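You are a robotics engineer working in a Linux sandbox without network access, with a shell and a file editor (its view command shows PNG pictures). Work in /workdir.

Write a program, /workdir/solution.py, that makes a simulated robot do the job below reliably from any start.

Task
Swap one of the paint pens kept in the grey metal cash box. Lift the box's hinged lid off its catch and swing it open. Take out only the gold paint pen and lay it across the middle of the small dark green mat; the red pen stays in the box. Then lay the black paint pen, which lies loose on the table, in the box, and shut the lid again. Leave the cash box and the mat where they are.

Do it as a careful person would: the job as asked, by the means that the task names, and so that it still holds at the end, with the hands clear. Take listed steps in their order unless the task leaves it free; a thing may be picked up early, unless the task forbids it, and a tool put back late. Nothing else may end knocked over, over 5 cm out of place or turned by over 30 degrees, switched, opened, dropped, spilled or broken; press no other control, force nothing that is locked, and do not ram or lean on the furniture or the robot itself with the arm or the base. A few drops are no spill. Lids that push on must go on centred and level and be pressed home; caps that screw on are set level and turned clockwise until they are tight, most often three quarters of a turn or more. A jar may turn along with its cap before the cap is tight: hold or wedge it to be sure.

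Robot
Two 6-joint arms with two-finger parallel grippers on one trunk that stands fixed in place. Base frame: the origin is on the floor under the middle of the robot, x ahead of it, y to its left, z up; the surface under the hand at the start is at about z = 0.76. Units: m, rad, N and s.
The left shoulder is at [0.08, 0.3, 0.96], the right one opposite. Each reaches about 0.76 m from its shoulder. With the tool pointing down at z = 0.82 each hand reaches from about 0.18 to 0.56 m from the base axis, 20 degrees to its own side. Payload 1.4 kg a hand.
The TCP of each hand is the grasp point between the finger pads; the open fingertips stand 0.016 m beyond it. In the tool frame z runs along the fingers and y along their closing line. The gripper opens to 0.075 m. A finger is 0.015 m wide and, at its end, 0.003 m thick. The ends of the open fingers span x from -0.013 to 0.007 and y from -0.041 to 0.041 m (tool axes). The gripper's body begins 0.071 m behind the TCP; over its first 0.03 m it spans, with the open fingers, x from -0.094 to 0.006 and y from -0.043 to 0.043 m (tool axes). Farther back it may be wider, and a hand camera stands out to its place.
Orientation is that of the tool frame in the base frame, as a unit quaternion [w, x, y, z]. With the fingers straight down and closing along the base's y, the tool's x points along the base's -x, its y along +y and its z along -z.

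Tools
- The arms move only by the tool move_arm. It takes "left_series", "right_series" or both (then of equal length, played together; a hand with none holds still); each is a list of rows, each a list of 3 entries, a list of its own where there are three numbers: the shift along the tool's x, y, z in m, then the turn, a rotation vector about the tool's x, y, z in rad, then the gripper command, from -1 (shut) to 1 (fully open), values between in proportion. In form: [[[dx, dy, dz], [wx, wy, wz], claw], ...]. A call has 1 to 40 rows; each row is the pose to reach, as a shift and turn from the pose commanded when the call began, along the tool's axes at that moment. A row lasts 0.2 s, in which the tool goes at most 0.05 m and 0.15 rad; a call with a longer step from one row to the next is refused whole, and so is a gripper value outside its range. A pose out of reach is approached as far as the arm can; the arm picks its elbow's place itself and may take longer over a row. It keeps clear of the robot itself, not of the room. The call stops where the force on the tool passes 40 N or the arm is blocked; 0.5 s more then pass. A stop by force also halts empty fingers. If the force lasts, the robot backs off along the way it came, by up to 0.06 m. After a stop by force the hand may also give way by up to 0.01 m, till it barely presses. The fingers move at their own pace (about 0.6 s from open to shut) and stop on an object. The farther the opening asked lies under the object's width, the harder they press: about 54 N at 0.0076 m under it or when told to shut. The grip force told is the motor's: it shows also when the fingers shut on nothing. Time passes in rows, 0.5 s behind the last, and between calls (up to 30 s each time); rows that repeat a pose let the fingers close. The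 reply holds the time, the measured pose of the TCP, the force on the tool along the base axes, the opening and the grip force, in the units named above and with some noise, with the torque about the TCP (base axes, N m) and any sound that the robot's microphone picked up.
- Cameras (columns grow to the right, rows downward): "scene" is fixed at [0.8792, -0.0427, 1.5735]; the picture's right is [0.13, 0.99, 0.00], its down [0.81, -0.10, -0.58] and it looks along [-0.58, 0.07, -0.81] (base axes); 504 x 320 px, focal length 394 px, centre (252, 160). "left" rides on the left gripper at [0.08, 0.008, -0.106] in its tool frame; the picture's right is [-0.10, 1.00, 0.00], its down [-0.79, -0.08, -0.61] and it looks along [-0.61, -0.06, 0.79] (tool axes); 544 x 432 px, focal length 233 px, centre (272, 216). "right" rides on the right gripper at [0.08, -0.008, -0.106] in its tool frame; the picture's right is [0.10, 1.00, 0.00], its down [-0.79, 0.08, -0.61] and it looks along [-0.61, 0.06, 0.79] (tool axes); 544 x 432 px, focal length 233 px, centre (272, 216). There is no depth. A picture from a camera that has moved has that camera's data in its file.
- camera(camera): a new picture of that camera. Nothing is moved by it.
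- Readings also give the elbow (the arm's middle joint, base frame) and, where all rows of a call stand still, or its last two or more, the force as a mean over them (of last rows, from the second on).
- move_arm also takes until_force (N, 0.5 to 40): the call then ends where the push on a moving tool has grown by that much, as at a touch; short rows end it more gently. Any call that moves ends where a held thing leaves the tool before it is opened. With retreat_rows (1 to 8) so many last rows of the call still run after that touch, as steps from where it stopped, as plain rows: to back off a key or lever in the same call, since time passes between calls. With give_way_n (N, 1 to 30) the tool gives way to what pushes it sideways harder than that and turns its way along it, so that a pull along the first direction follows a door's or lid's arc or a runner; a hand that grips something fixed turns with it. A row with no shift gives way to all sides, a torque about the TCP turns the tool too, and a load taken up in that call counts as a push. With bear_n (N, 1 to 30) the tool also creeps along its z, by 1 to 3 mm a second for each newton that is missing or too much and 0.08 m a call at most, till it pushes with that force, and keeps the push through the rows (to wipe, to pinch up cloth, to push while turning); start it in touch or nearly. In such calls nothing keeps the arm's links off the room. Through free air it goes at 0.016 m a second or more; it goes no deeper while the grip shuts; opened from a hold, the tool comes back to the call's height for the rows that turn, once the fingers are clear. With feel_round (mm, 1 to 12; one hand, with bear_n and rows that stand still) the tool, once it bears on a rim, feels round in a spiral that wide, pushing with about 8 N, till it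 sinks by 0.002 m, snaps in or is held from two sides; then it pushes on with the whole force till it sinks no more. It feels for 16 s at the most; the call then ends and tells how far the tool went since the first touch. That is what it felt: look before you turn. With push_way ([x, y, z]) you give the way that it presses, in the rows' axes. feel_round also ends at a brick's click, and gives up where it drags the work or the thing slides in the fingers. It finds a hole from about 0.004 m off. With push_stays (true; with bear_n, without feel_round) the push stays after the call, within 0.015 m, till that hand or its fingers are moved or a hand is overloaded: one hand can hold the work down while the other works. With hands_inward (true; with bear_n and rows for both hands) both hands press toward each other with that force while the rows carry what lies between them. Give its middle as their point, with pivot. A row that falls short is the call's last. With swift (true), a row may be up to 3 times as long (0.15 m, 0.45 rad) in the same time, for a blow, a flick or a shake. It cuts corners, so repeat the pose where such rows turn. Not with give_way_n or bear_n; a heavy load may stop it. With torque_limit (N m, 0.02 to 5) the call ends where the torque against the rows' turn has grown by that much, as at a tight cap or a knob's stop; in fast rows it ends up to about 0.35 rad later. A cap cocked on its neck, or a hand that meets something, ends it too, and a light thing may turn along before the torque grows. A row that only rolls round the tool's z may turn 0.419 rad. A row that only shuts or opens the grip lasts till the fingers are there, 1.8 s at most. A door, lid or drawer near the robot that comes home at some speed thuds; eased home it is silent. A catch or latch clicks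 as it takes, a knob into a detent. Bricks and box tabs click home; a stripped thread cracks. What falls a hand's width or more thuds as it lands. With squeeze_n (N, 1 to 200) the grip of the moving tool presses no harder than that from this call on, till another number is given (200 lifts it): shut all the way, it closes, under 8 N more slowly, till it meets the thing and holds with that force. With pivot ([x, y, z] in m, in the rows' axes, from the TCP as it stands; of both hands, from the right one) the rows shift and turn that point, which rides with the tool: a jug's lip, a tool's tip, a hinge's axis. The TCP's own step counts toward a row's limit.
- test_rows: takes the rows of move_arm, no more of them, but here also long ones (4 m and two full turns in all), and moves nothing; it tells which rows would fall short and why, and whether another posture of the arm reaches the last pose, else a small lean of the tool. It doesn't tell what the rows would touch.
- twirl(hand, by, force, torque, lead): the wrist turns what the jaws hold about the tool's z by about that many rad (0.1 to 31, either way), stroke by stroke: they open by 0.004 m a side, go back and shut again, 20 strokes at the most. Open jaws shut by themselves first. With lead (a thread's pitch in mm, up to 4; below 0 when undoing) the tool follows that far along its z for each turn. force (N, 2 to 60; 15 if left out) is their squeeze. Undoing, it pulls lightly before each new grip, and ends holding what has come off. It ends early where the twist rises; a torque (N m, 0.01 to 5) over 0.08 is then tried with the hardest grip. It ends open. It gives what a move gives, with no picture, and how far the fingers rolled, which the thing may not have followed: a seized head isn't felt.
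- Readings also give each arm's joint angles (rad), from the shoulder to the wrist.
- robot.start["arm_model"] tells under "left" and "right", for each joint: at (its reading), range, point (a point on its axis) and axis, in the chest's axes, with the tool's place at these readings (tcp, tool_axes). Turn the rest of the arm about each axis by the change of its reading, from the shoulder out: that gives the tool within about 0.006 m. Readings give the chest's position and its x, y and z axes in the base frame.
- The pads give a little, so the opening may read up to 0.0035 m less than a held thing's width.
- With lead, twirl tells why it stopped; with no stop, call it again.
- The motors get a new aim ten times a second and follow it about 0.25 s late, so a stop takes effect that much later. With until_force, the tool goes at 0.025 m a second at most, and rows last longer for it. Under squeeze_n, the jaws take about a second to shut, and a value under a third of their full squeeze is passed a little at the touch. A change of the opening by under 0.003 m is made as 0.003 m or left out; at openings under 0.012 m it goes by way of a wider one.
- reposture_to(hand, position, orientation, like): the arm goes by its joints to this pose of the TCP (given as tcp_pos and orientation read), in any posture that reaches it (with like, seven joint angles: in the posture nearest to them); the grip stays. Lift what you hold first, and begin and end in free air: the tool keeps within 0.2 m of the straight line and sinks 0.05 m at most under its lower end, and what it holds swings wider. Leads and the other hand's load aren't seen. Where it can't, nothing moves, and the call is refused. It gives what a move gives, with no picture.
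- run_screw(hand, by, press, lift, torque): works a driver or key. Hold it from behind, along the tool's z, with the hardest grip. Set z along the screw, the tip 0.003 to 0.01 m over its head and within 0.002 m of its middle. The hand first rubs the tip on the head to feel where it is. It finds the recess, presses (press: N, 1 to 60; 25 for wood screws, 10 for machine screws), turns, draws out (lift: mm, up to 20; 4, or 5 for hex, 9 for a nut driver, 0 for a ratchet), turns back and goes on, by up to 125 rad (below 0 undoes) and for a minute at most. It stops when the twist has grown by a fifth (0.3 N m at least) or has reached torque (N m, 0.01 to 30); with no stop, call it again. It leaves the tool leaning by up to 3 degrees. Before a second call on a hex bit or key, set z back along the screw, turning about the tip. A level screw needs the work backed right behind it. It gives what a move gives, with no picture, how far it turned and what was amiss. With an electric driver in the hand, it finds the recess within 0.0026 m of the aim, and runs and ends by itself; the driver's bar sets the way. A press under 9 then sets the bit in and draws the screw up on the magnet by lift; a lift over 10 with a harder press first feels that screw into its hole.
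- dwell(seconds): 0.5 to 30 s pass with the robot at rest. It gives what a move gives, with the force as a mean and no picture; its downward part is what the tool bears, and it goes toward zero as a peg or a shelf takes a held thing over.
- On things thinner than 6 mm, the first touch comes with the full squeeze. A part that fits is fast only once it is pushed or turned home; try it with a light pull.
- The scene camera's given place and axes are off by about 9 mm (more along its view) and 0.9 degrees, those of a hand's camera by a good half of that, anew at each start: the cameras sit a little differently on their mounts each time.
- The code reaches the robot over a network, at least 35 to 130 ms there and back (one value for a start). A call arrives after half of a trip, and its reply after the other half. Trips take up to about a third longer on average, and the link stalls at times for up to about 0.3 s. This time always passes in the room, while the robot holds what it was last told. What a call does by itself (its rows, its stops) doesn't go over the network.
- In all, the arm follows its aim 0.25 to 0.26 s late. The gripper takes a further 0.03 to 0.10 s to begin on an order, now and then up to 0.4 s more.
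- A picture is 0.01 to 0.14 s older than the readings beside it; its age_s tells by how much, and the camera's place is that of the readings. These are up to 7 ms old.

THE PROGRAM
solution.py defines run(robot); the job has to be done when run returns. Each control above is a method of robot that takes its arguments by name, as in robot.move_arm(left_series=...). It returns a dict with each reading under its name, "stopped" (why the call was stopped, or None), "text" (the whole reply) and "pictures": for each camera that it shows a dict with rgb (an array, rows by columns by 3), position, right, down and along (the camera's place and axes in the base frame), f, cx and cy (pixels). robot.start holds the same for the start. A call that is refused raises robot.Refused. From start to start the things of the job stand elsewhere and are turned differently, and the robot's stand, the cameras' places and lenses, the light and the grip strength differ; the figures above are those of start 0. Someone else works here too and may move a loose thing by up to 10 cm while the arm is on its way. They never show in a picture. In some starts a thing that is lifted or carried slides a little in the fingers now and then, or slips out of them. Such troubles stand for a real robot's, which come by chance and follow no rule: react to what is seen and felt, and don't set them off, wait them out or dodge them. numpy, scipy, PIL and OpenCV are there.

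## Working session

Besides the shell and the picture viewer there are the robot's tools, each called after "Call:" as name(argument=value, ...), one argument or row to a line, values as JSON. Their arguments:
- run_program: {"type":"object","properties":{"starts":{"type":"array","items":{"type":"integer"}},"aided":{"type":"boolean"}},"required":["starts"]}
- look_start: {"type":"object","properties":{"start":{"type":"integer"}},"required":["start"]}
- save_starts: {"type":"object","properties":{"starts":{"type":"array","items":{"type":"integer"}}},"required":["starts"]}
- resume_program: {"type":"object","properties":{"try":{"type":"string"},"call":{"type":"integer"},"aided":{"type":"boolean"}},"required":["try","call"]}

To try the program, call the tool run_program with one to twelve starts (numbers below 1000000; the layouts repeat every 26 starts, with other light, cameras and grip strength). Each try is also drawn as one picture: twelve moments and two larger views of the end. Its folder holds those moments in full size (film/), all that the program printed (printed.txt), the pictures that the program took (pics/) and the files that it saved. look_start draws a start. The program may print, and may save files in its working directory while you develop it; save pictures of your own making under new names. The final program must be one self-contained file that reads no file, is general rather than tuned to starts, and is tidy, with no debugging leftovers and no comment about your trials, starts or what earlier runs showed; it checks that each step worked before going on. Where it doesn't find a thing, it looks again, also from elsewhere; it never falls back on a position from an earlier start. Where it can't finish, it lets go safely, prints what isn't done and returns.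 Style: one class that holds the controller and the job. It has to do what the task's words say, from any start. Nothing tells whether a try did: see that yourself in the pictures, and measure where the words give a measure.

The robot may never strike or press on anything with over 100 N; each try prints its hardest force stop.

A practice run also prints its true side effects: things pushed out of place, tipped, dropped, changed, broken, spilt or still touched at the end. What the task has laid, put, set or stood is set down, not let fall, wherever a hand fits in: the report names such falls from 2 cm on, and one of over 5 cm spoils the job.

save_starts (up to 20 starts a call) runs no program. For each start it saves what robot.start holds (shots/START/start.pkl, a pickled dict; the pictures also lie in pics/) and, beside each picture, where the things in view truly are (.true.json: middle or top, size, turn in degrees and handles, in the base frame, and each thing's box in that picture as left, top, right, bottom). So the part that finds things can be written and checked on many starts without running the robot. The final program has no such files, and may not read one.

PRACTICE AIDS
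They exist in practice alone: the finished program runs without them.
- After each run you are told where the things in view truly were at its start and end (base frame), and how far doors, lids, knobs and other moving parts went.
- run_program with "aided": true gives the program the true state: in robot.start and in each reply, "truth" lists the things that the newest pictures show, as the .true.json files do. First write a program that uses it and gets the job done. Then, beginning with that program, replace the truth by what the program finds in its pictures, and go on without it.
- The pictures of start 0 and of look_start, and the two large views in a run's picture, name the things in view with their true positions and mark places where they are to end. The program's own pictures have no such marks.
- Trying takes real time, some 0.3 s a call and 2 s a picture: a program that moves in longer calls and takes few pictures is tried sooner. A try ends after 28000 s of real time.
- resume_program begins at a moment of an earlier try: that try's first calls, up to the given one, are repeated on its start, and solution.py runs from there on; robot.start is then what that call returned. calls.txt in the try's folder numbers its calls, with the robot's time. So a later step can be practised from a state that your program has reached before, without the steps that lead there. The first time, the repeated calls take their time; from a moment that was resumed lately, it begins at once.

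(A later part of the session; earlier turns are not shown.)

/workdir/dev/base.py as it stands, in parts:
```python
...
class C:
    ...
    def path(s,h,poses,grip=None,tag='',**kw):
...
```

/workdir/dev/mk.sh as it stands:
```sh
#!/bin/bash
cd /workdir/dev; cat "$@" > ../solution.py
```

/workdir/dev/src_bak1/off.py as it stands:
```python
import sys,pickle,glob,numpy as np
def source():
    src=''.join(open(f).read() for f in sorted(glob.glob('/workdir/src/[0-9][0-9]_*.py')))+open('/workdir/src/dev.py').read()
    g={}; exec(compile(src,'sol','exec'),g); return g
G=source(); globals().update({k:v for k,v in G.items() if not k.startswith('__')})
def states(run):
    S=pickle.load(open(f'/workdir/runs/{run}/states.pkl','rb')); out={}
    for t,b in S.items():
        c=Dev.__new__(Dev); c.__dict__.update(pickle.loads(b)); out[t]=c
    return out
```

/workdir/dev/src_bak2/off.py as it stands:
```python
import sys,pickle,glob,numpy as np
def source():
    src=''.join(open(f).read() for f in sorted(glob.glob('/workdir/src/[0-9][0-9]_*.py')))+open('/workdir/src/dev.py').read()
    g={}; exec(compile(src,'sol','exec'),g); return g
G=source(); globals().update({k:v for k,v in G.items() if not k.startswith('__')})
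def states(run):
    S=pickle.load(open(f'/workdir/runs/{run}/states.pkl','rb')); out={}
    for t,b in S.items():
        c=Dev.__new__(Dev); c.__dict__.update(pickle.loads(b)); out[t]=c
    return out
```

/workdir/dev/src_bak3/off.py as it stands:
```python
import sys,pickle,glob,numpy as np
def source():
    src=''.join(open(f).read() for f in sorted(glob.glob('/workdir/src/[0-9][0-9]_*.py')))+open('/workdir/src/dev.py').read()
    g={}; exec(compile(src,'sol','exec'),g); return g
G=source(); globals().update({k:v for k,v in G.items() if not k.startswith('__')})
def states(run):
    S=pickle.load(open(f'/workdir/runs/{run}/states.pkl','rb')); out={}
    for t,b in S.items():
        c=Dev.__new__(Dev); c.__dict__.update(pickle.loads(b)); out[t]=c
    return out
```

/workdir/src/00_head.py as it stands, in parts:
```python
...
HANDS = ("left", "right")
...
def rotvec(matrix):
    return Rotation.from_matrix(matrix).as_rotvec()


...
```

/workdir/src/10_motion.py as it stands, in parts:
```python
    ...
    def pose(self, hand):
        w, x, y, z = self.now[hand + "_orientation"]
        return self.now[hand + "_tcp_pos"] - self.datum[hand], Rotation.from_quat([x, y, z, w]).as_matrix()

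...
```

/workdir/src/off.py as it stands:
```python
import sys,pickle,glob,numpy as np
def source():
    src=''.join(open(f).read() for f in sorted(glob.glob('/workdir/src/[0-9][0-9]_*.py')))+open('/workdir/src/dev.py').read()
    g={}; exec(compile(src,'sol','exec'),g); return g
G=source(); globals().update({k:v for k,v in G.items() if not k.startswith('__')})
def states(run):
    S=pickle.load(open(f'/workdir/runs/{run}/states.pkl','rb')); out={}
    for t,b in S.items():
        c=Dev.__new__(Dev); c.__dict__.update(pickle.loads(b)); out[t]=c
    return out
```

Call:
run_program(
  starts=[53,54,60,67],
  aided=true,
)

```text
start 53: the program ran to its end; ended at 434 s after 325 calls; force stops 0; side effects: none; picture: runs/063_start53/film.png
truly, at the start (base frame, m): cash box lid middle [0.52, 0.048, 0.836], turned to -0.0 degrees (shut 0.0, open 105.0); paint pen middle [0.486, 0.033, 0.77], turned -90.0 degrees; small craft mat middle [0.491, -0.358, 0.761], turned -77.0 degrees; paint pen middle [0.386, -0.13, 0.766], turned -90.0 degrees; paint pen cap middle [0.333, -0.131, 0.766], turned -90.0 degrees; 35 dollar hang tag middle [0.395, 0.537, 0.76], turned 180.0 degrees; 50 dollar hang tag middle [0.452, 0.537, 0.76], turned -177.0 degrees; 25 dollar hang tag middle [0.338, 0.537, 0.76], turned 177.0 degrees; tape backing middle [0.624, -0.186, 0.76], its own corners [[0.66, -0.166, 0.76], [0.586, -0.17, 0.76], [0.588, -0.206, 0.76], [0.663, -0.202, 0.76]], 100% lying open; cash box middle [0.52, 0.05, 0.786], turned 0.0 degrees; tape backing middle [0.677, -0.293, 0.76], its own corners [[0.68, -0.266, 0.76], [0.653, -0.28, 0.76], [0.674, -0.319, 0.76], [0.701, -0.305, 0.76]], 100% lying open; ribbon offcut middle [0.69, -0.417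, 0.762]; packed bath pouf middle [0.696, 0.467, 0.815], turned -86.0 degrees; fern gift bag middle [0.736, 0.451, 0.861]; body mist bottle middle [0.75, 0.409, 0.855], turned -85.0 degrees; bottle cap middle [0.744, 0.484, 0.914], turned -83.0 degrees
truly, at the end (base frame, m): cash box lid middle [0.526, 0.065, 0.836], turned to -0.0 degrees (shut 0.0, open 105.0); paint pen middle [0.497, -0.359, 0.768], turned -72.0 degrees; small craft mat middle [0.498, -0.357, 0.761], turned -71.0 degrees; paint pen cap middle [0.448, -0.376, 0.768], turned -72.0 degrees; 25 dollar hang tag middle [0.338, 0.537, 0.76], turned 177.0 degrees; 35 dollar hang tag middle [0.395, 0.537, 0.76], turned 180.0 degrees; 50 dollar hang tag middle [0.452, 0.537, 0.76], turned -177.0 degrees; water glass middle [0.35, -0.683, 0.813], turned -90.0 degrees; cash box middle [0.526, 0.067, 0.786], turned 1.0 degrees; tape backing middle [0.624, -0.186, 0.76], its own corners [[0.66, -0.166, 0.76], [0.586, -0.17, 0.76], [0.588, -0.206, 0.76], [0.663, -0.202, 0.76]], 100% lying open; tape backing middle [0.677, -0.293, 0.76], its own corners [[0.68, -0.266, 0.76], [0.653, -0.28, 0.76], [0.674, -0.319, 0.76], [0.701, -0.305, 0.76]], 100% lying open; packed bath pouf middle [0.696, 0.467, 0.815], turned -86.0 degrees; ribbon offcut middle [0.69, -0.417, 0.762]
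truly, parts that move: cash box lid turns from 0 (shut) to 105 (open) degrees: -0 at the start, -0 to 105 on the way, -0 at the end
[[0.0, 0.06, 0.0], [0.02, 0.09, 0.0], [-0.09, -0.01, 0.0]]
off FAKE box
8.2 again [-0.   -0.06  0.  ] R [ -12.  -142.1  110.9] [-0.2 -0.9  0.9] L [-15. 144. 117.] [1. 0. 0.] lid -0.0 box [  1. -69.] moved [0. 0.] 0.0 0
    9.4 ['left hand out of reach, approached as far as the arm can: row 2 (row 2: joint 4 at its end (1 is at the shoulder); short by 0.021 m and 0.0 rad)']
22.1 again [ 0.003 -0.001  0.   ] R [ -12.4 -142.7  107.9] [-0.1 -0.6  0.6] L [-16. 145. 111.] [ 0. -0.  1.] lid -0.0 box [  1. -10.] moved [1. 0.] 0.0 0
151.7 grip 0.0 20.1 [0.0016 0.0033 0.01  ] pen[495, 50, 10]/-88.0/90 mat[491, -358, 1]/-77.0/0 pen[386, -130, 6]/-90.0/90 pen[544, 70, 10]/-88.0/90
195.5 grip 0.0093 44.4 [0.0014 0.001  0.0122] pen[494, 47, 13]/-91.0/89 mat[491, -358, 1]/-77.0/0 pen[386, -130, 6]/-90.0/90 pen[544, 70, 10]/-88.0/90
off FAKE mat
    218.0 ['stopped in row 5 (right hand): the held thing left the tool; the commanded pose is now the measured one']
221.3 off 0.0075 pen[504, -355, 9]/-71.0/89 mat[492, -358, 1]/-75.0/0 pen[386, -130, 6]/-90.0/90 pen[544, 70, 10]/-88.0/90
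272.0 grip 0.0134 43.1 [ 0.002  -0.0012  0.0007] pen[508, -353, 9]/-70.0/89 mat[498, -357, 1]/-71.0/0 pen[386, -130, 6]/-90.0/90 pen[544, 70, 10]/-88.0/90
305.2 off 0.0056 pen[497, -359, 8]/-72.0/90 mat[498, -357, 1]/-71.0/0 pen[386, -130, 6]/-90.0/90 pen[544, 70, 10]/-88.0/90
off FAKE black
360.0 grip 0.0131 44.8 [0.0014 0.0011 0.0045] pen[497, -359, 8]/-72.0/90 mat[498, -357, 1]/-71.0/0 pen[387, -128, 6]/-90.0/90 pen[544, 70, 10]/-88.0/90
391.5 off 0.0060 pen[497, -359, 8]/-72.0/90 mat[498, -357, 1]/-71.0/0 pen[515, 34, 10]/-88.0/90 pen[544, 70, 10]/-88.0/90
409.1 pic 47 spot red None
417.4 handle 0.0077 44.5 R [-16.4 -52.1  91.8] [-0.4 -1.2  2.9] L [ -5.  10. 104.] [ 2. -0. -4.] lid 8.5 box [5. 5.] moved [ 5. 15.] 1.0 0
    423.4 ['heard: click']
429.8 shut R [ -18.  -138.3   87.4] [0.2 0.2 0.9] L [ -9.   2. 116.] [-2.  0.  4.] lid -0.0 box [4. 6.] moved [ 4. 16.] 1.0 0
The gold pen lies across the mat, the black pen is in the box and the lid is shut.

start 54: the program ran to its end; ended at 290 s after 185 calls; force stops 0; side effects: none; picture: runs/063_start54/film.png
truly, at the start (base frame, m): cash box lid middle [0.52, 0.098, 0.836], turned to -0.0 degrees (shut 0.0, open 105.0); small craft mat middle [0.541, -0.217, 0.761], turned -78.0 degrees; paint pen middle [0.386, -0.08, 0.766], turned -90.0 degrees; paint pen cap middle [0.333, -0.081, 0.766], turned -90.0 degrees; cash box middle [0.52, 0.1, 0.786], turned 0.0 degrees; tape backing middle [0.624, -0.136, 0.76], its own corners [[0.66, -0.116, 0.76], [0.586, -0.12, 0.76], [0.588, -0.156, 0.76], [0.663, -0.152, 0.76]], 100% lying open; tape backing middle [0.677, -0.243, 0.76], its own corners [[0.68, -0.216, 0.76], [0.653, -0.23, 0.76], [0.674, -0.269, 0.76], [0.701, -0.255,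 0.76]], 100% lying open; 35 dollar hang tag middle [0.395, 0.587, 0.76], turned 180.0 degrees; 50 dollar hang tag middle [0.452, 0.587, 0.76], turned -177.0 degrees; ribbon offcut middle [0.69, -0.367, 0.762]; water glass middle [0.35, -0.633, 0.813], turned -90.0 degrees; paper scrap middle [0.683, -0.502, 0.761], its own corners [[0.729, -0.466, 0.76], [0.624, -0.5, 0.76], [0.636, -0.538, 0.76], [0.741, -0.504, 0.76]], 100% lying open; packed bath pouf middle [0.696, 0.517, 0.815], turned -86.0 degrees; fern gift bow middle [0.703, 0.491, 0.986], turned -88.0 degrees; body mist bottle middle [0.75, 0.459, 0.855], turned -85.0 degrees; fern gift bag middle [0.736, 0.501, 0.861]
truly, at the end (base frame, m): cash box lid middle [0.523, 0.11, 0.836], turned to -0.0 degrees (shut 0.0, open 105.0); paint pen middle [0.548, -0.216, 0.769], turned -79.0 degrees; small craft mat middle [0.54, -0.218, 0.761], turned -78.0 degrees; paint pen cap middle [0.497, -0.228, 0.769], turned -79.0 degrees; 25 dollar hang tag middle [0.338, 0.587, 0.76], turned 177.0 degrees; 35 dollar hang tag middle [0.395, 0.587, 0.76], turned 180.0 degrees; water glass middle [0.35, -0.633, 0.813], turned -90.0 degrees; 50 dollar hang tag middle [0.452, 0.587, 0.76], turned -177.0 degrees; cash box middle [0.523, 0.112, 0.786], turned 2.0 degrees; tape backing middle [0.624, -0.136, 0.76], its own corners [[0.66, -0.116, 0.76], [0.586, -0.12, 0.76], [0.588, -0.156, 0.76], [0.663, -0.152, 0.76]], 100% lying open; empty gift bag middle [0.465, -0.715, 0.861]; tape backing middle [0.677, -0.243, 0.76], its own corners [[0.68, -0.216, 0.76], [0.653, -0.23, 0.76], [0.674, -0.269, 0.76], [0.701, -0.255, 0.76]], 100% lying open; fern gift bow middle [0.703, 0.491, 0.986], turned -88.0 degrees
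truly, parts that move: cash box lid turns from 0 (shut) to 105 (open) degrees: -0 at the start, -0 to 105 on the way, -0 at the end
[[0.05, -0.03, 0.0], [0.02, -0.09, 0.0], [0.08, -0.05, 0.0]]
off FAKE box
8.6 again [-0.054  0.026  0.   ] R [ -12.3 -145.4  116.2] [0.4 0.6 0.9] L [-13. 144. 115.] [0. 0. 1.] lid -0.0 box [-51.  11.] moved [0. 0.] 0.0 0
    9.8 ['left hand out of reach, approached as far as the arm can: row 2 (row 2: joint 4 at its end (1 is at the shoulder); short by 0.018 m and 0.0 rad)']
22.9 again [ 0.001 -0.001  0.   ] R [ -14.7 -143.2   98.7] [ 0.7 -0.4  2.1] L [-13. 144. 117.] [ 1. -0.  0.] lid -0.0 box [  3. -15.] moved [1. 0.] 0.0 0
130.9 grip 0.0129 43.8 [-0.0011  0.0023  0.0088] pen[493, 96, 10]/-89.0/90 mat[541, -217, 1]/-78.0/0 pen[386, -80, 6]/-90.0/90 pen[541, 115, 10]/-87.0/90
off FAKE mat
167.6 off 0.0054 pen[548, -216, 9]/-79.0/89 mat[540, -218, 1]/-78.0/0 pen[386, -80, 6]/-90.0/90 pen[541, 115, 10]/-87.0/90
off FAKE black
217.9 grip 0.0133 45.0 [-0.0009  0.0016  0.0048] pen[548, -216, 9]/-79.0/89 mat[540, -218, 1]/-78.0/0 pen[387, -76, 6]/-89.0/90 pen[541, 115, 10]/-87.0/90
248.1 off 0.0055 pen[548, -216, 9]/-79.0/89 mat[540, -218, 1]/-78.0/0 pen[503, 85, 10]/-87.0/90 pen[541, 115, 10]/-87.0/90
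265.2 pic 34 spot red None
273.1 handle 0.0078 45.3 R [-19.8 -50.1  89.1] [-0.4 -2.4  3.3] L [ -1.  10. 104.] [ 1. -1. -3.] lid 9.5 box [5. 6.] moved [ 3. 12.] 2.0 0
    278.9 ['heard: click']
285.3 shut R [ -20.7 -133.5   87.7] [ 0.1 -0.9  1.8] L [  2.   4. 126.] [-2. -0.  3.] lid -0.0 box [5. 6.] moved [ 3. 12.] 2.0 0
The gold pen lies across the mat, the black pen is in the box and the lid is shut.

start 60: the program ran to its end; ended at 372 s after 245 calls; force stops 0; side effects: none; picture: runs/063_start60/film.png
truly, at the start (base frame, m): cash box lid middle [0.47, 0.098, 0.836], turned to -0.0 degrees (shut 0.0, open 105.0); small craft mat middle [0.474, -0.069, 0.761], turned -46.0 degrees; paint pen middle [0.336, -0.08, 0.766], turned -90.0 degrees; cash box middle [0.47, 0.1, 0.786], turned 0.0 degrees; tape backing middle [0.627, -0.243, 0.76], its own corners [[0.63, -0.216, 0.76], [0.603, -0.23, 0.76], [0.624, -0.269, 0.76], [0.651, -0.255, 0.76]], 100% lying open; tape backing middle [0.574, -0.136, 0.76], its own corners [[0.61, -0.116, 0.76], [0.536, -0.12, 0.76], [0.538, -0.156, 0.76], [0.613, -0.152, 0.76]], 100% lying open; paint pen cap middle [0.283, -0.081, 0.766], turned -90.0 degrees; ribbon offcut middle [0.64, -0.367, 0.762]; 50 dollar hang tag middle [0.402, 0.587, 0.76], turned -177.0 degrees; paper scrap middle [0.633, -0.502, 0.761], its own corners [[0.679, -0.466, 0.76], [0.574, -0.5, 0.76], [0.586, -0.538, 0.76], [0.691, -0.504, 0.76]], 100% lying open; packed bath pouf middle [0.646, 0.517, 0.815], turned -86.0 degrees; fern gift bow middle [0.653, 0.491, 0.986], turned -88.0 degrees; body mist bottle middle [0.7, 0.459, 0.855], turned -85.0 degrees; fern gift bag middle [0.686, 0.501, 0.861]; water glass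 middle [0.3, -0.633, 0.813], turned -90.0 degrees; cellophane sleeve middle [0.724, -0.162, 0.76], its own corners [[0.84, -0.147, 0.76], [0.672, -0.058, 0.76], [0.608, -0.177, 0.76], [0.776, -0.266, 0.76]], 100% lying open
truly, at the end (base frame, m): cash box lid middle [0.477, 0.115, 0.836], turned to -0.0 degrees (shut 0.0, open 105.0); paint pen middle [0.482, -0.068, 0.769], turned -46.0 degrees; small craft mat middle [0.474, -0.069, 0.761], turned -46.0 degrees; paint pen cap middle [0.444, -0.104, 0.77], turned -46.0 degrees; water glass middle [0.3, -0.633, 0.813], turned -90.0 degrees; 50 dollar hang tag middle [0.402, 0.587, 0.76], turned -177.0 degrees; cash box middle [0.477, 0.117, 0.786], turned -2.0 degrees; tape backing middle [0.574, -0.136, 0.76], its own corners [[0.61, -0.116, 0.76], [0.536, -0.12, 0.76], [0.538, -0.156, 0.76], [0.613, -0.152, 0.76]], 100% lying open; tape backing middle [0.627, -0.243, 0.76], its own corners [[0.63, -0.216, 0.76], [0.603, -0.23, 0.76], [0.624, -0.269, 0.76], [0.651, -0.255, 0.76]], 100% lying open; ribbon offcut middle [0.64, -0.367, 0.762]; fern gift bow middle [0.653, 0.491, 0.986], turned -88.0 degrees; empty gift bag middle [0.415, -0.715, 0.861]; packed bath pouf middle [0.646, 0.517, 0.815], turned -86.0 degrees; paper scrap middle [0.633, -0.502, 0.761], its own corners [[0.679, -0.466, 0.76], [0.574, -0.5, 0.76], [0.586, -0.538, 0.76], [0.691, -0.504, 0.76]], 100% lying open; fern gift bag middle [0.686, 0.501, 0.861]; body mist bottle middle [0.7, 0.459, 0.855], turned -85.0 degrees
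truly, parts that move: cash box lid turns from 0 (shut) to 105 (open) degrees: -0 at the start, -0 to 105 on the way, -0 at the end
[[-0.02, 0.06, 0.0], [0.09, -0.02, 0.0], [0.09, 0.02, 0.0]]
off FAKE box
8.6 again [ 0.019 -0.058  0.   ] R [ -13.7 -143.4  103.1] [-0.1 -0.8  1.1] L [-14. 143. 114.] [0. 1. 1.] lid -0.0 box [ 17. -62.] moved [0. 0.] 0.0 0
    10.0 ['left hand out of reach, approached as far as the arm can: row 2 (row 2: joint 4 at its end (1 is at the shoulder); short by 0.009 m and 0.0 rad)']
23.4 again [ 0.    -0.001  0.   ] R [ -12.5 -142.8  105.2] [-0.6 -1.1 -0.2] L [-15. 146. 116.] [ 1. -1.  0.] lid -0.0 box [-2. -4.] moved [0. 0.] 0.0 0
161.2 grip 0.0 25.8 [0.0019 0.0028 0.0146] pen[444, 104, 10]/-93.0/90 mat[474, -69, 1]/-46.0/0 pen[336, -80, 6]/-90.0/90 pen[495, 117, 10]/-92.0/90
212.9 grip 0.0112 47.5 [ 0.0011  0.0014 -0.0109] pen[444, 96, 10]/-95.0/90 mat[474, -69, 1]/-46.0/0 pen[336, -80, 6]/-90.0/90 pen[495, 117, 10]/-92.0/90
off FAKE mat
258.4 off 0.0053 pen[482, -68, 9]/-46.0/89 mat[474, -69, 1]/-46.0/0 pen[336, -80, 6]/-90.0/90 pen[495, 117, 10]/-92.0/90
off FAKE black
309.2 grip 0.0109 45.0 [-0.0008  0.0007  0.0034] pen[482, -68, 9]/-46.0/89 mat[474, -69, 1]/-46.0/0 pen[336, -78, 6]/-88.0/90 pen[495, 117, 10]/-92.0/90
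329.5 off 0.0058 pen[482, -68, 9]/-46.0/89 mat[474, -69, 1]/-46.0/0 pen[461, 86, 10]/-91.0/90 pen[495, 117, 10]/-92.0/90
346.6 pic 43 spot red None
355.2 handle 0.0077 42.8 R [-16.1 -52.   96. ] [-0.4 -1.5  2.4] L [ -4.  12. 114.] [ 3. -2. -7.] lid 16.0 box [8. 1.] moved [10. 16.] -2.0 0
    361.3 ['heard: click']
367.1 shut R [ -13.5 -134.2  100.3] [-0.8 -1.4 -0.9] L [ -7.   4. 133.] [-1. -0.  1.] lid -0.0 box [5. 2.] moved [ 7. 17.] -2.0 0
The gold pen lies across the mat, the black pen is in the box and the lid is shut.

start 67: the program ran to its end; ended at 311 s after 430 calls; force stops 0; side effects: none; picture: runs/063_start67/film.png
truly, at the start (base frame, m): cash box lid middle [0.47, 0.148, 0.836], turned to -0.0 degrees (shut 0.0, open 105.0); small craft mat middle [0.411, -0.136, 0.761], turned 83.0 degrees; paint pen middle [0.336, -0.03, 0.766], turned -90.0 degrees; cash box middle [0.47, 0.15, 0.786], turned 0.0 degrees; ribbon offcut middle [0.64, -0.317, 0.762]; tape backing middle [0.627, -0.193, 0.76], its own corners [[0.63, -0.166, 0.76], [0.603, -0.18, 0.76], [0.624, -0.219, 0.76], [0.651, -0.205, 0.76]], 100% lying open; tape backing middle [0.574, -0.086, 0.76], its own corners [[0.61, -0.066, 0.76], [0.536, -0.07, 0.76], [0.538, -0.106, 0.76], [0.613, -0.102, 0.76]], 100% lying open; paper scrap middle [0.633, -0.452, 0.761], its own corners [[0.679, -0.416, 0.76], [0.574, -0.45, 0.76], [0.586, -0.488, 0.76], [0.691, -0.454, 0.76]], 100% lying open; water glass middle [0.3, -0.583, 0.813], turned -90.0 degrees; paint pen cap middle [0.283, -0.031, 0.766], turned -90.0 degrees; soap box middle [0.665, -0.506, 0.79], turned -164.0 degrees; empty gift bag middle [0.415, -0.665, 0.861]; packed bath pouf middle [0.646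, 0.567, 0.815], turned -86.0 degrees; curling ribbon coil middle [0.732, 0.188, 0.772]; body mist bottle middle [0.7, 0.509, 0.855], turned -85.0 degrees; curling ribbon middle [0.735, 0.185, 0.763]
truly, at the end (base frame, m): cash box lid middle [0.482, 0.152, 0.836], turned to -0.0 degrees (shut 0.0, open 105.0); paint pen middle [0.416, -0.138, 0.769], turned -98.0 degrees; small craft mat middle [0.41, -0.138, 0.761], turned 83.0 degrees; paint pen cap middle [0.364, -0.131, 0.769], turned -98.0 degrees; water glass middle [0.3, -0.583, 0.813], turned -90.0 degrees; cash box middle [0.482, 0.154, 0.786], turned -1.0 degrees; paint pen middle [0.498, 0.155, 0.77], turned -94.0 degrees; empty gift bag middle [0.415, -0.665, 0.861]; ribbon offcut middle [0.64, -0.317, 0.762]; paper scrap middle [0.633, -0.452, 0.761], its own corners [[0.679, -0.416, 0.76], [0.574, -0.45, 0.76], [0.586, -0.488, 0.76], [0.691, -0.454, 0.76]], 100% lying open; tape backing middle [0.627, -0.193, 0.76], its own corners [[0.63, -0.166, 0.76], [0.603, -0.18, 0.76], [0.624, -0.219, 0.76], [0.651, -0.205, 0.76]], 100% lying open; tape backing middle [0.574, -0.086, 0.76], its own corners [[0.61, -0.066, 0.76], [0.536, -0.07, 0.76], [0.538, -0.106, 0.76], [0.613, -0.102, 0.76]], 100% lying open; packed bath pouf middle [0.646, 0.567, 0.815], turned -86.0 degrees; body mist bottle middle [0.7, 0.509, 0.855], turned -85.0 degrees; fern gift bag middle [0.686, 0.551, 0.861]
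truly, parts that move: cash box lid turns from 0 (shut) to 105 (open) degrees: -0 at the start, -0 to 105 on the way, -0 at the end
[[0.06, 0.01, 0.0], [-0.03, 0.09, 0.0], [-0.04, 0.09, 0.0]]
off FAKE box
9.0 again [-0.059 -0.011  0.   ] R [ -10.9 -142.9  117.4] [-0.1 -0.2  0.2] L [-15. 143. 114.] [0. 0. 0.] lid -0.0 box [-58. -20.] moved [0. 0.] 0.0 0
20.9 again [ 0.002 -0.     0.   ] R [ -12.3 -146.1  102.1] [-0.1  0.3  1.2] L [-14. 144. 115.] [-0.  0.  1.] lid -0.0 box [ 2. -8.] moved [2. 0.] 0.0 0
121.8 grip 0.013 45.0 [ 0.0003 -0.      0.0083] pen[447, 144, 10]/-94.0/90 mat[411, -136, 1]/83.0/0 pen[336, -30, 6]/-90.0/90 pen[497, 162, 10]/-92.0/90
off FAKE mat
164.1 off 0.0017 pen[416, -138, 9]/-98.0/89 mat[410, -138, 1]/83.0/0 pen[336, -30, 6]/-90.0/90 pen[497, 162, 10]/-92.0/90
off FAKE black
237.4 grip 0.0096 44.8 [0.0004 0.0011 0.0034] pen[416, -138, 9]/-98.0/89 mat[410, -138, 1]/83.0/0 pen[336, -29, 6]/-90.0/90 pen[497, 162, 10]/-92.0/90
270.3 off 0.0021 pen[416, -138, 9]/-98.0/89 mat[410, -138, 1]/83.0/0 pen[452, 142, 10]/-91.0/90 pen[498, 163, 10]/-95.0/90
287.1 pic 35 spot red None
295.5 handle 0.0078 22.1 R [-17. -55.  90.] [-0.3 -0.9  3.2] L [ -3.   7. 111.] [ 3. -1. -5.] lid 10.7 box [11.  0.] moved [11.  9.] -2.0 0
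    301.3 ['heard: click']
307.1 shut R [ -15.4 -139.1   89.8] [-0.1 -0.4  0.5] L [ -4.  -3. 132.] [-1. -0.  2.] lid -0.0 box [12. -5.] moved [12.  4.] -1.0 0
The gold pen lies across the mat, the black pen is in the box and the lid is shut.
```

```bash
cd /workdir/dev; cat > d1.py <<'EOF'
import sys; sys.path[:0]=['/workdir/dev','/workdir/src']
from off import *
run=sys.argv[1]; t0,t1=map(float,sys.argv[2:4])
for t,c in states(run).items():
    if t0<=t<=t1:
        print(t,*[f"{h[0]} {((c.pose(h)[0]-c.aim[h][0])*1000).round(1)} {np.degrees(rotvec(c.pose(h)[1]@c.aim[h][1].T)).round(1)}" for h in HANDS],c.adrift)
EOF
python d1.py 063_start54 0 28; echo; python d1.py 063_start67 0 26; grep -E "sink|datum" ../runs/063_start54/log.txt | head -12 | cut -c1-80;  grep -E "sink|datum|grip|plan" ../runs/063_start60/log.txt | head -60 | cut -c1-80 | paste - -; python - <<'EOF'
import sys; sys.path[:0]=['/workdir/dev','/workdir/src']
from off import *
S=states('063_start54'); print([c.now['text'] for t,c in S.items() if 9.5<t<10][0][:900])
EOF
```

```text
1.4 l [ 4.6  0.6 -1.1] [ 0.3 -0.1 -0.1] r [ 2.7  0.8 -2.9] [ 0.1 -0.1  0. ] False
4.6 l [ 4.3  0.6 -1.2] [ 0.3 -0.1 -0.1] r [ 0.6 -1.1  5.6] [ 0.6 -0.3  0.1] False
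8.6 l [ 0.1 -0.4  1. ] [ 0.8 -0.5 -0.5] r [ 0.1 -1.   6.3] [-0.5 -0.9 -0.1] False
9.8 l [0. 0. 0.] [0. 0. 0.] r [0. 0. 0.] [0. 0. 0.] True
13.2 l [2.5 2.1 0.9] [-0.2  0.3  0.6] r [ 4.5 -2.   3.7] [ 0.9 -0.8  0. ] True
16.4 l [2.2 1.9 0.8] [-0.2  0.5  0.6] r [-0.2 -2.4 13.1] [ 1.  -1.1  0.2] True
19.0 l [2.2 1.8 0.8] [-0.2  0.5  0.6] r [0. 0. 0.] [0. 0. 0.] False
22.9 l [-0.3  0.3  3.2] [ 0.7 -0.5 -0.5] r [ -0.8   1.5 -11.2] [-0.8  1.1  0.2] False
24.1 l [1.6 2.5 7.2] [ 0.  -0.3  0.5] r [-2.4 -1.  -1.4] [-0.2  0.5  0.3] False
27.2 l [-0.6 -0.6 -0.6] [-0.1  0.5  0.1] r [-0.   0.2 -1.8] [-0.1  0.3  0. ] False
28.0 l [ 0.3  1.5 -1.7] [0.5 0.2 0.2] r [ 1.3 -1.6 -4.2] [-0.4  0.1 -0.5] False

1.4 l [3.2 1.7 0. ] [0.5 0.1 0.1] r [ 2.3  0.6 -2. ] [ 0.   0.2 -0.1] False
4.9 l [3.  1.7 0. ] [0.5 0.1 0.1] r [-0.5  1.7  2.4] [ 0.6 -0.1  0.3] False
9.0 l [-2.3 -1.  -0.2] [ 0.5 -0.  -0.5] r [1.5 1.  7.4] [ 0.1 -0.9 -0.1] False
10.2 l [2.8 0.2 2.7] [ 0.4 -1.5  0.2] r [ 2.7  2.2 -3.8] [-0.1  0.2 -0.3] False
13.8 l [-0.1 -0.1 -1.1] [-0.3  0.7  0.5] r [ 1.8  1.3 -1.6] [ 0.1 -0.  -0.1] False
17.1 l [-0.3 -0.2 -1.1] [-0.3  0.7  0.5] r [ 0.8 -1.8  4.9] [ 0.7 -0.1  0.4] False
20.9 l [-1.2 -0.5  0.9] [ 0.9 -0.5 -0.5] r [ 1.  -1.5 -7.9] [-0.8  0.4 -0.4] False
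22.2 l [2.  1.5 2.8] [ 0.1 -0.1  0.5] r [-3.2 -2.2  0. ] [-0.4  0.2  0. ] False
25.2 l [-1.5  0.8 -1.9] [-0.   0.4  0. ] r [-0.9 -0.8 -3.4] [-0.2  0.6 -0.2] False
26.0 l [-0.3  2.1 -2. ] [ 0.7  0.1 -0.2] r [-0.8 -2.3 -6.6] [-0.6  0.9 -0.6] False
88.8 sink 0.0160 [-0.0032  0.001  -0.0011] 
91.6 sink 0.0120 [-0.0033 -0.0029 -0.0044] 
94.4 sink 0.0080 [-0.0022 -0.0003 -0.0034] 
97.4 sink 0.0040 [-0.0013  0.0017  0.0024] 
100.3 sink 0.0000 [-0.0018  0.0011 -0.0002] 
103.1 sink -0.0040 [0.0022 0.0043 0.0037] 
105.9 sink -0.0080 [0.0027 0.0066 0.0078] 
105.9 datum 0.0076 pen[492, 95, 10]/-87.0/90 mat[541, -217, 1]/-78.0/0 pen[386, 
111.5 sink 0.0240 [-0.001   0.0009 -0.0002] 
114.7 sink 0.0180 [-0.0029 -0.0014 -0.0045] 
117.5 sink 0.0040 [-0.0035 -0.0015  0.0006] 
121.9 sink -0.0040 [0.0006 0.0031 0.0038] 
    plan [448. -99. 764.] [(-12.0, [46.0, 0.0, 0.0])]	    plan [400.  96. 764.] [(-9.8, [-2.0, 10.0, 8.0])]
    plan [400.  97. 764.] [(-9.5, [-3.0, 10.0, 8.0])]	    plan [399.  73. 764.] [(-11.5, [-3.0, 10.0, 8.0])]
91.3 sink 0.0160 [-0.0009 -0.0009  0.0018] 	94.1 sink 0.0120 [0.0006 0.001  0.003 ] 
97.0 sink 0.0080 [0.0001 0.0006 0.0007] 	99.8 sink 0.0040 [0.0005 0.0022 0.003 ] 
102.7 sink 0.0000 [0.0004 0.0025 0.0045] 	102.7 datum 0.0008 pen[444, 101, 10]/-92.0/90 mat[474, -69, 1]/-46.0/0 pen[336, 
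    plan [400.  97. 764.] [(-9.5, [-3.0, 10.0, 8.0])]	108.6 sink 0.0240 [-0.001   0.0004  0.0008] 
    plan [397.  98. 764.] [(-9.3, [-2.0, 10.0, 8.0])]	112.0 sink 0.0180 [0.0003 0.0005 0.0005] 
114.9 sink 0.0040 [0.0021 0.0018 0.0051] 	    plan [448. -99. 764.] [(-12.0, [46.0, 0.0, 0.0])]
    plan [399.  99. 764.] [(-9.8, [-2.0, 10.0, 8.0])]	    plan [401.  98. 764.] [(-9.5, [-2.0, 10.0, 8.0])]
    plan [400.  74. 764.] [(-9.8, [-2.0, 10.0, 8.0])]	124.1 sink 0.0160 [0.0006 0.0009 0.003 ] 
126.9 sink 0.0120 [0.0002 0.0013 0.004 ] 	129.8 sink 0.0080 [ 0.0006 -0.     -0.0001] 
132.6 sink 0.0040 [-0.0002  0.0007  0.0013] 	135.5 sink 0.0000 [0.0013 0.0022 0.0038] 
138.3 sink -0.0040 [0.0021 0.0025 0.0067] 	138.3 datum 0.0008 pen[444, 101, 10]/-92.0/90 mat[474, -69, 1]/-46.0/0 pen[336, 
    plan [401.  98. 764.] [(-9.5, [-2.0, 10.0, 8.0])]	144.1 sink 0.0240 [0.0003 0.0006 0.0038] 
    plan [396.  99. 764.] [(-9.0, [-3.0, 10.0, 8.0])]	147.5 sink 0.0180 [-0.0007  0.0004  0.002 ] 
150.4 sink 0.0040 [-0.0001 -0.0003  0.0039] 	154.9 sink -0.0040 [0.0008 0.0013 0.006 ] 
157.8 sink 0.0025 [-0.0001 -0.0001  0.0038] 	161.2 grip 0.0 25.8 [0.0019 0.0028 0.0146] pen[444, 104, 10]/-93.0/90 mat[474, -
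    plan [448. -99. 764.] [(-12.0, [46.0, 0.0, 0.0])]	    plan [398. 104. 764.] [(-9.8, [-5.0, 10.0, 8.0])]
    plan [401. 103. 764.] [(-9.4, [-5.0, 10.0, 8.0])]	    plan [399.  79. 764.] [(-13.5, [-5.0, 10.0, 8.0])]
171.0 sink 0.0160 [0.0007 0.0014 0.0043] 	171.0 datum 0.0188 pen[444, 104, 10]/-93.0/90 mat[474, -69, 1]/-46.0/0 pen[336, 
    plan [401. 103. 764.] [(-9.4, [-5.0, 10.0, 8.0])]	176.7 sink 0.0240 [-0.0007  0.0002  0.0011] 
    plan [385. 101. 764.] [(-6.5, [-4.0, 0.0, 16.0])]	181.2 sink 0.0240 [-0.0015  0.0006  0.0023] 
    plan [386.  99. 764.] [(-7.2, [-5.0, 0.0, 16.0])]	184.6 sink 0.0180 [-0.0008 -0.0001  0.0017] 
187.5 sink 0.0040 [-0.0013  0.0008  0.003 ] 	192.2 sink -0.0040 [-0.0004  0.0012  0.0026] 
195.1 sink -0.0080 [-0.0002  0.0001  0.0032] 	198.1 sink -0.0120 [-0.0014 -0.0008  0.0017] 
201.0 sink -0.0160 [ 0.0011 -0.0003  0.0031] 	203.8 sink -0.0200 [-0.0006 -0.0002  0.0034] 
206.7 sink -0.0240 [0.0017 0.0025 0.0064] 	209.6 sink -0.0171 [0.001  0.001  0.0022] 
212.9 grip 0.0112 47.5 [ 0.0011  0.0014 -0.0109] pen[444, 96, 10]/-95.0/90 mat[4	    plan [ 532. -124.  764.] [(-4.0, [46.0, 10.0, 0.0])]
    plan [ 439. -118.  764.] [(-12.0, [46.0, 0.0, 0.0])]	    plan [ 431. -112.  764.] [(-12.0, [46.0, 0.0, 0.0])]
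223.9 sink 0.0180 [0.002  0.0002 0.002 ] 	226.5 sink 0.0140 [-0.0007 -0.0004  0.0027] 
clock: 9.8
left_tcp_pos: [0.5527, 0.2665, 0.9233]
left_orientation: [0.307, 0.654, -0.605, 0.333]
left_wrist_force: [4.5, 0.6, -0.1]
left_torque: [0.03, 0.05, 0.01]
left_finger_gap: 0.0751
left_grasp_force: 0.1
left_joint angles: [-0.257, 1.159, 0.0, 0.684, 1.536, 0.651, 1.272]
left_elbow: [0.3132, 0.3671, 1.066]
left hand out of reach, approached as far as the arm can: row 2 (row 2: joint 4 at its end (1 is at the shoulder); short by 0.018 m and 0.0 rad)
right_tcp_pos: [0.5526, -0.0978, 0.9422]
right_orientation: [0.053, 0.078, 0.793, 0.602]
right_wrist_force: [3.7, 1.3, -2.0]
right_torque: [-0.05, -0.05, -0.06]
right_finger_gap: 0.0751
right_grasp_force: 0.0
right_joint angles: [0.072, 0.869, 0.0, 1.302, 0.232, 0.374, 0.784]
right_elbow: [0.2811, -0.2838, 1.13]
left joints allow a turn about the tool's z of: [0.0, -0.698]
right joints allow a turn about the tool's z of: [1.222, -2.967]
```

```bash
cd /workdir/src; ls -la; cat mk.sh; wc -l *.py
```

```text
total 196
drwxr-xr-x 2 agent agent  4096 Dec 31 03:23 .
drwxr-xr-x 9 agent agent  4096 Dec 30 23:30 ..
-rw-r--r-- 1 agent agent  4179 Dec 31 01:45 00_head.py
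-rw-r--r-- 1 agent agent  9066 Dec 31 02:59 02_vision.py
-rw-r--r-- 1 agent agent  1540 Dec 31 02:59 05_class.py
-rw-r--r-- 1 agent agent  7069 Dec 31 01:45 10_motion.py
-rw-r--r-- 1 agent agent  9605 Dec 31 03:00 20_sight.py
-rw-r--r-- 1 agent agent  6978 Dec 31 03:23 30_catch.py
-rw-r--r-- 1 agent agent  4411 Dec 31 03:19 40_lid.py
-rw-r--r-- 1 agent agent 13407 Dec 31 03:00 50_pens.py
-rw-r--r-- 1 agent agent  4581 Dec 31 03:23 60_job.py
-rw-r--r-- 1 agent agent  4894 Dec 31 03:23 dev.py
-rw-r--r-- 1 agent agent   527 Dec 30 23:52 emb.py
-rwxr-xr-x 1 agent agent   115 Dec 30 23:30 mk.sh
-rw-r--r-- 1 agent agent   515 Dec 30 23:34 off.py
-rw-r--r-- 1 agent agent  2718 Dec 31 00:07 old_40_lid_handle.txt
-rw-r--r-- 1 agent agent 12666 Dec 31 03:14 state.txt
-rw-r--r-- 1 agent agent   227 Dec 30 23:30 t1.py
-rw-r--r-- 1 agent agent   256 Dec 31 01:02 t10.py
-rw-r--r-- 1 agent agent    51 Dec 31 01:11 t11.py
-rw-r--r-- 1 agent agent  1438 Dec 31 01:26 t12.py
-rw-r--r-- 1 agent agent   376 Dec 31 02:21 t13.py
-rw-r--r-- 1 agent agent   524 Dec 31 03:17 t14.py
-rw-r--r-- 1 agent agent   429 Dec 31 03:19 t15.py
-rw-r--r-- 1 agent agent   840 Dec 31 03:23 t16.py
-rw-r--r-- 1 agent agent  1172 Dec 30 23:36 t2.py
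-rw-r--r-- 1 agent agent  1143 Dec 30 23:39 t3.py
-rw-r--r-- 1 agent agent   203 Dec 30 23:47 t4.py
-rw-r--r-- 1 agent agent  1280 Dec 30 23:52 t5.py
-rw-r--r-- 1 agent agent  1418 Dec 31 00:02 t6.py
-rw-r--r-- 1 agent agent   253 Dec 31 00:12 t7.py
-rw-r--r-- 1 agent agent   889 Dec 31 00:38 t8.py
-rw-r--r-- 1 agent agent   270 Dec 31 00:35 t9.py
#!/bin/bash
cd /workdir/src; cat [0-9][0-9]_*.py dev.py "$@" > ../solution.py; python -m py_compile ../solution.py
  100 00_head.py
  177 02_vision.py
   22 05_class.py
  137 10_motion.py
  195 20_sight.py
  139 30_catch.py
   84 40_lid.py
  257 50_pens.py
  100 60_job.py
   71 dev.py
    7 emb.py
   10 off.py
    6 t1.py
    5 t10.py
    2 t11.py
   27 t12.py
    8 t13.py
   12 t14.py
   10 t15.py
   17 t16.py
   23 t2.py
   19 t3.py
    5 t4.py
   23 t5.py
   27 t6.py
    6 t7.py
   19 t8.py
    6 t9.py
 1514 total
```

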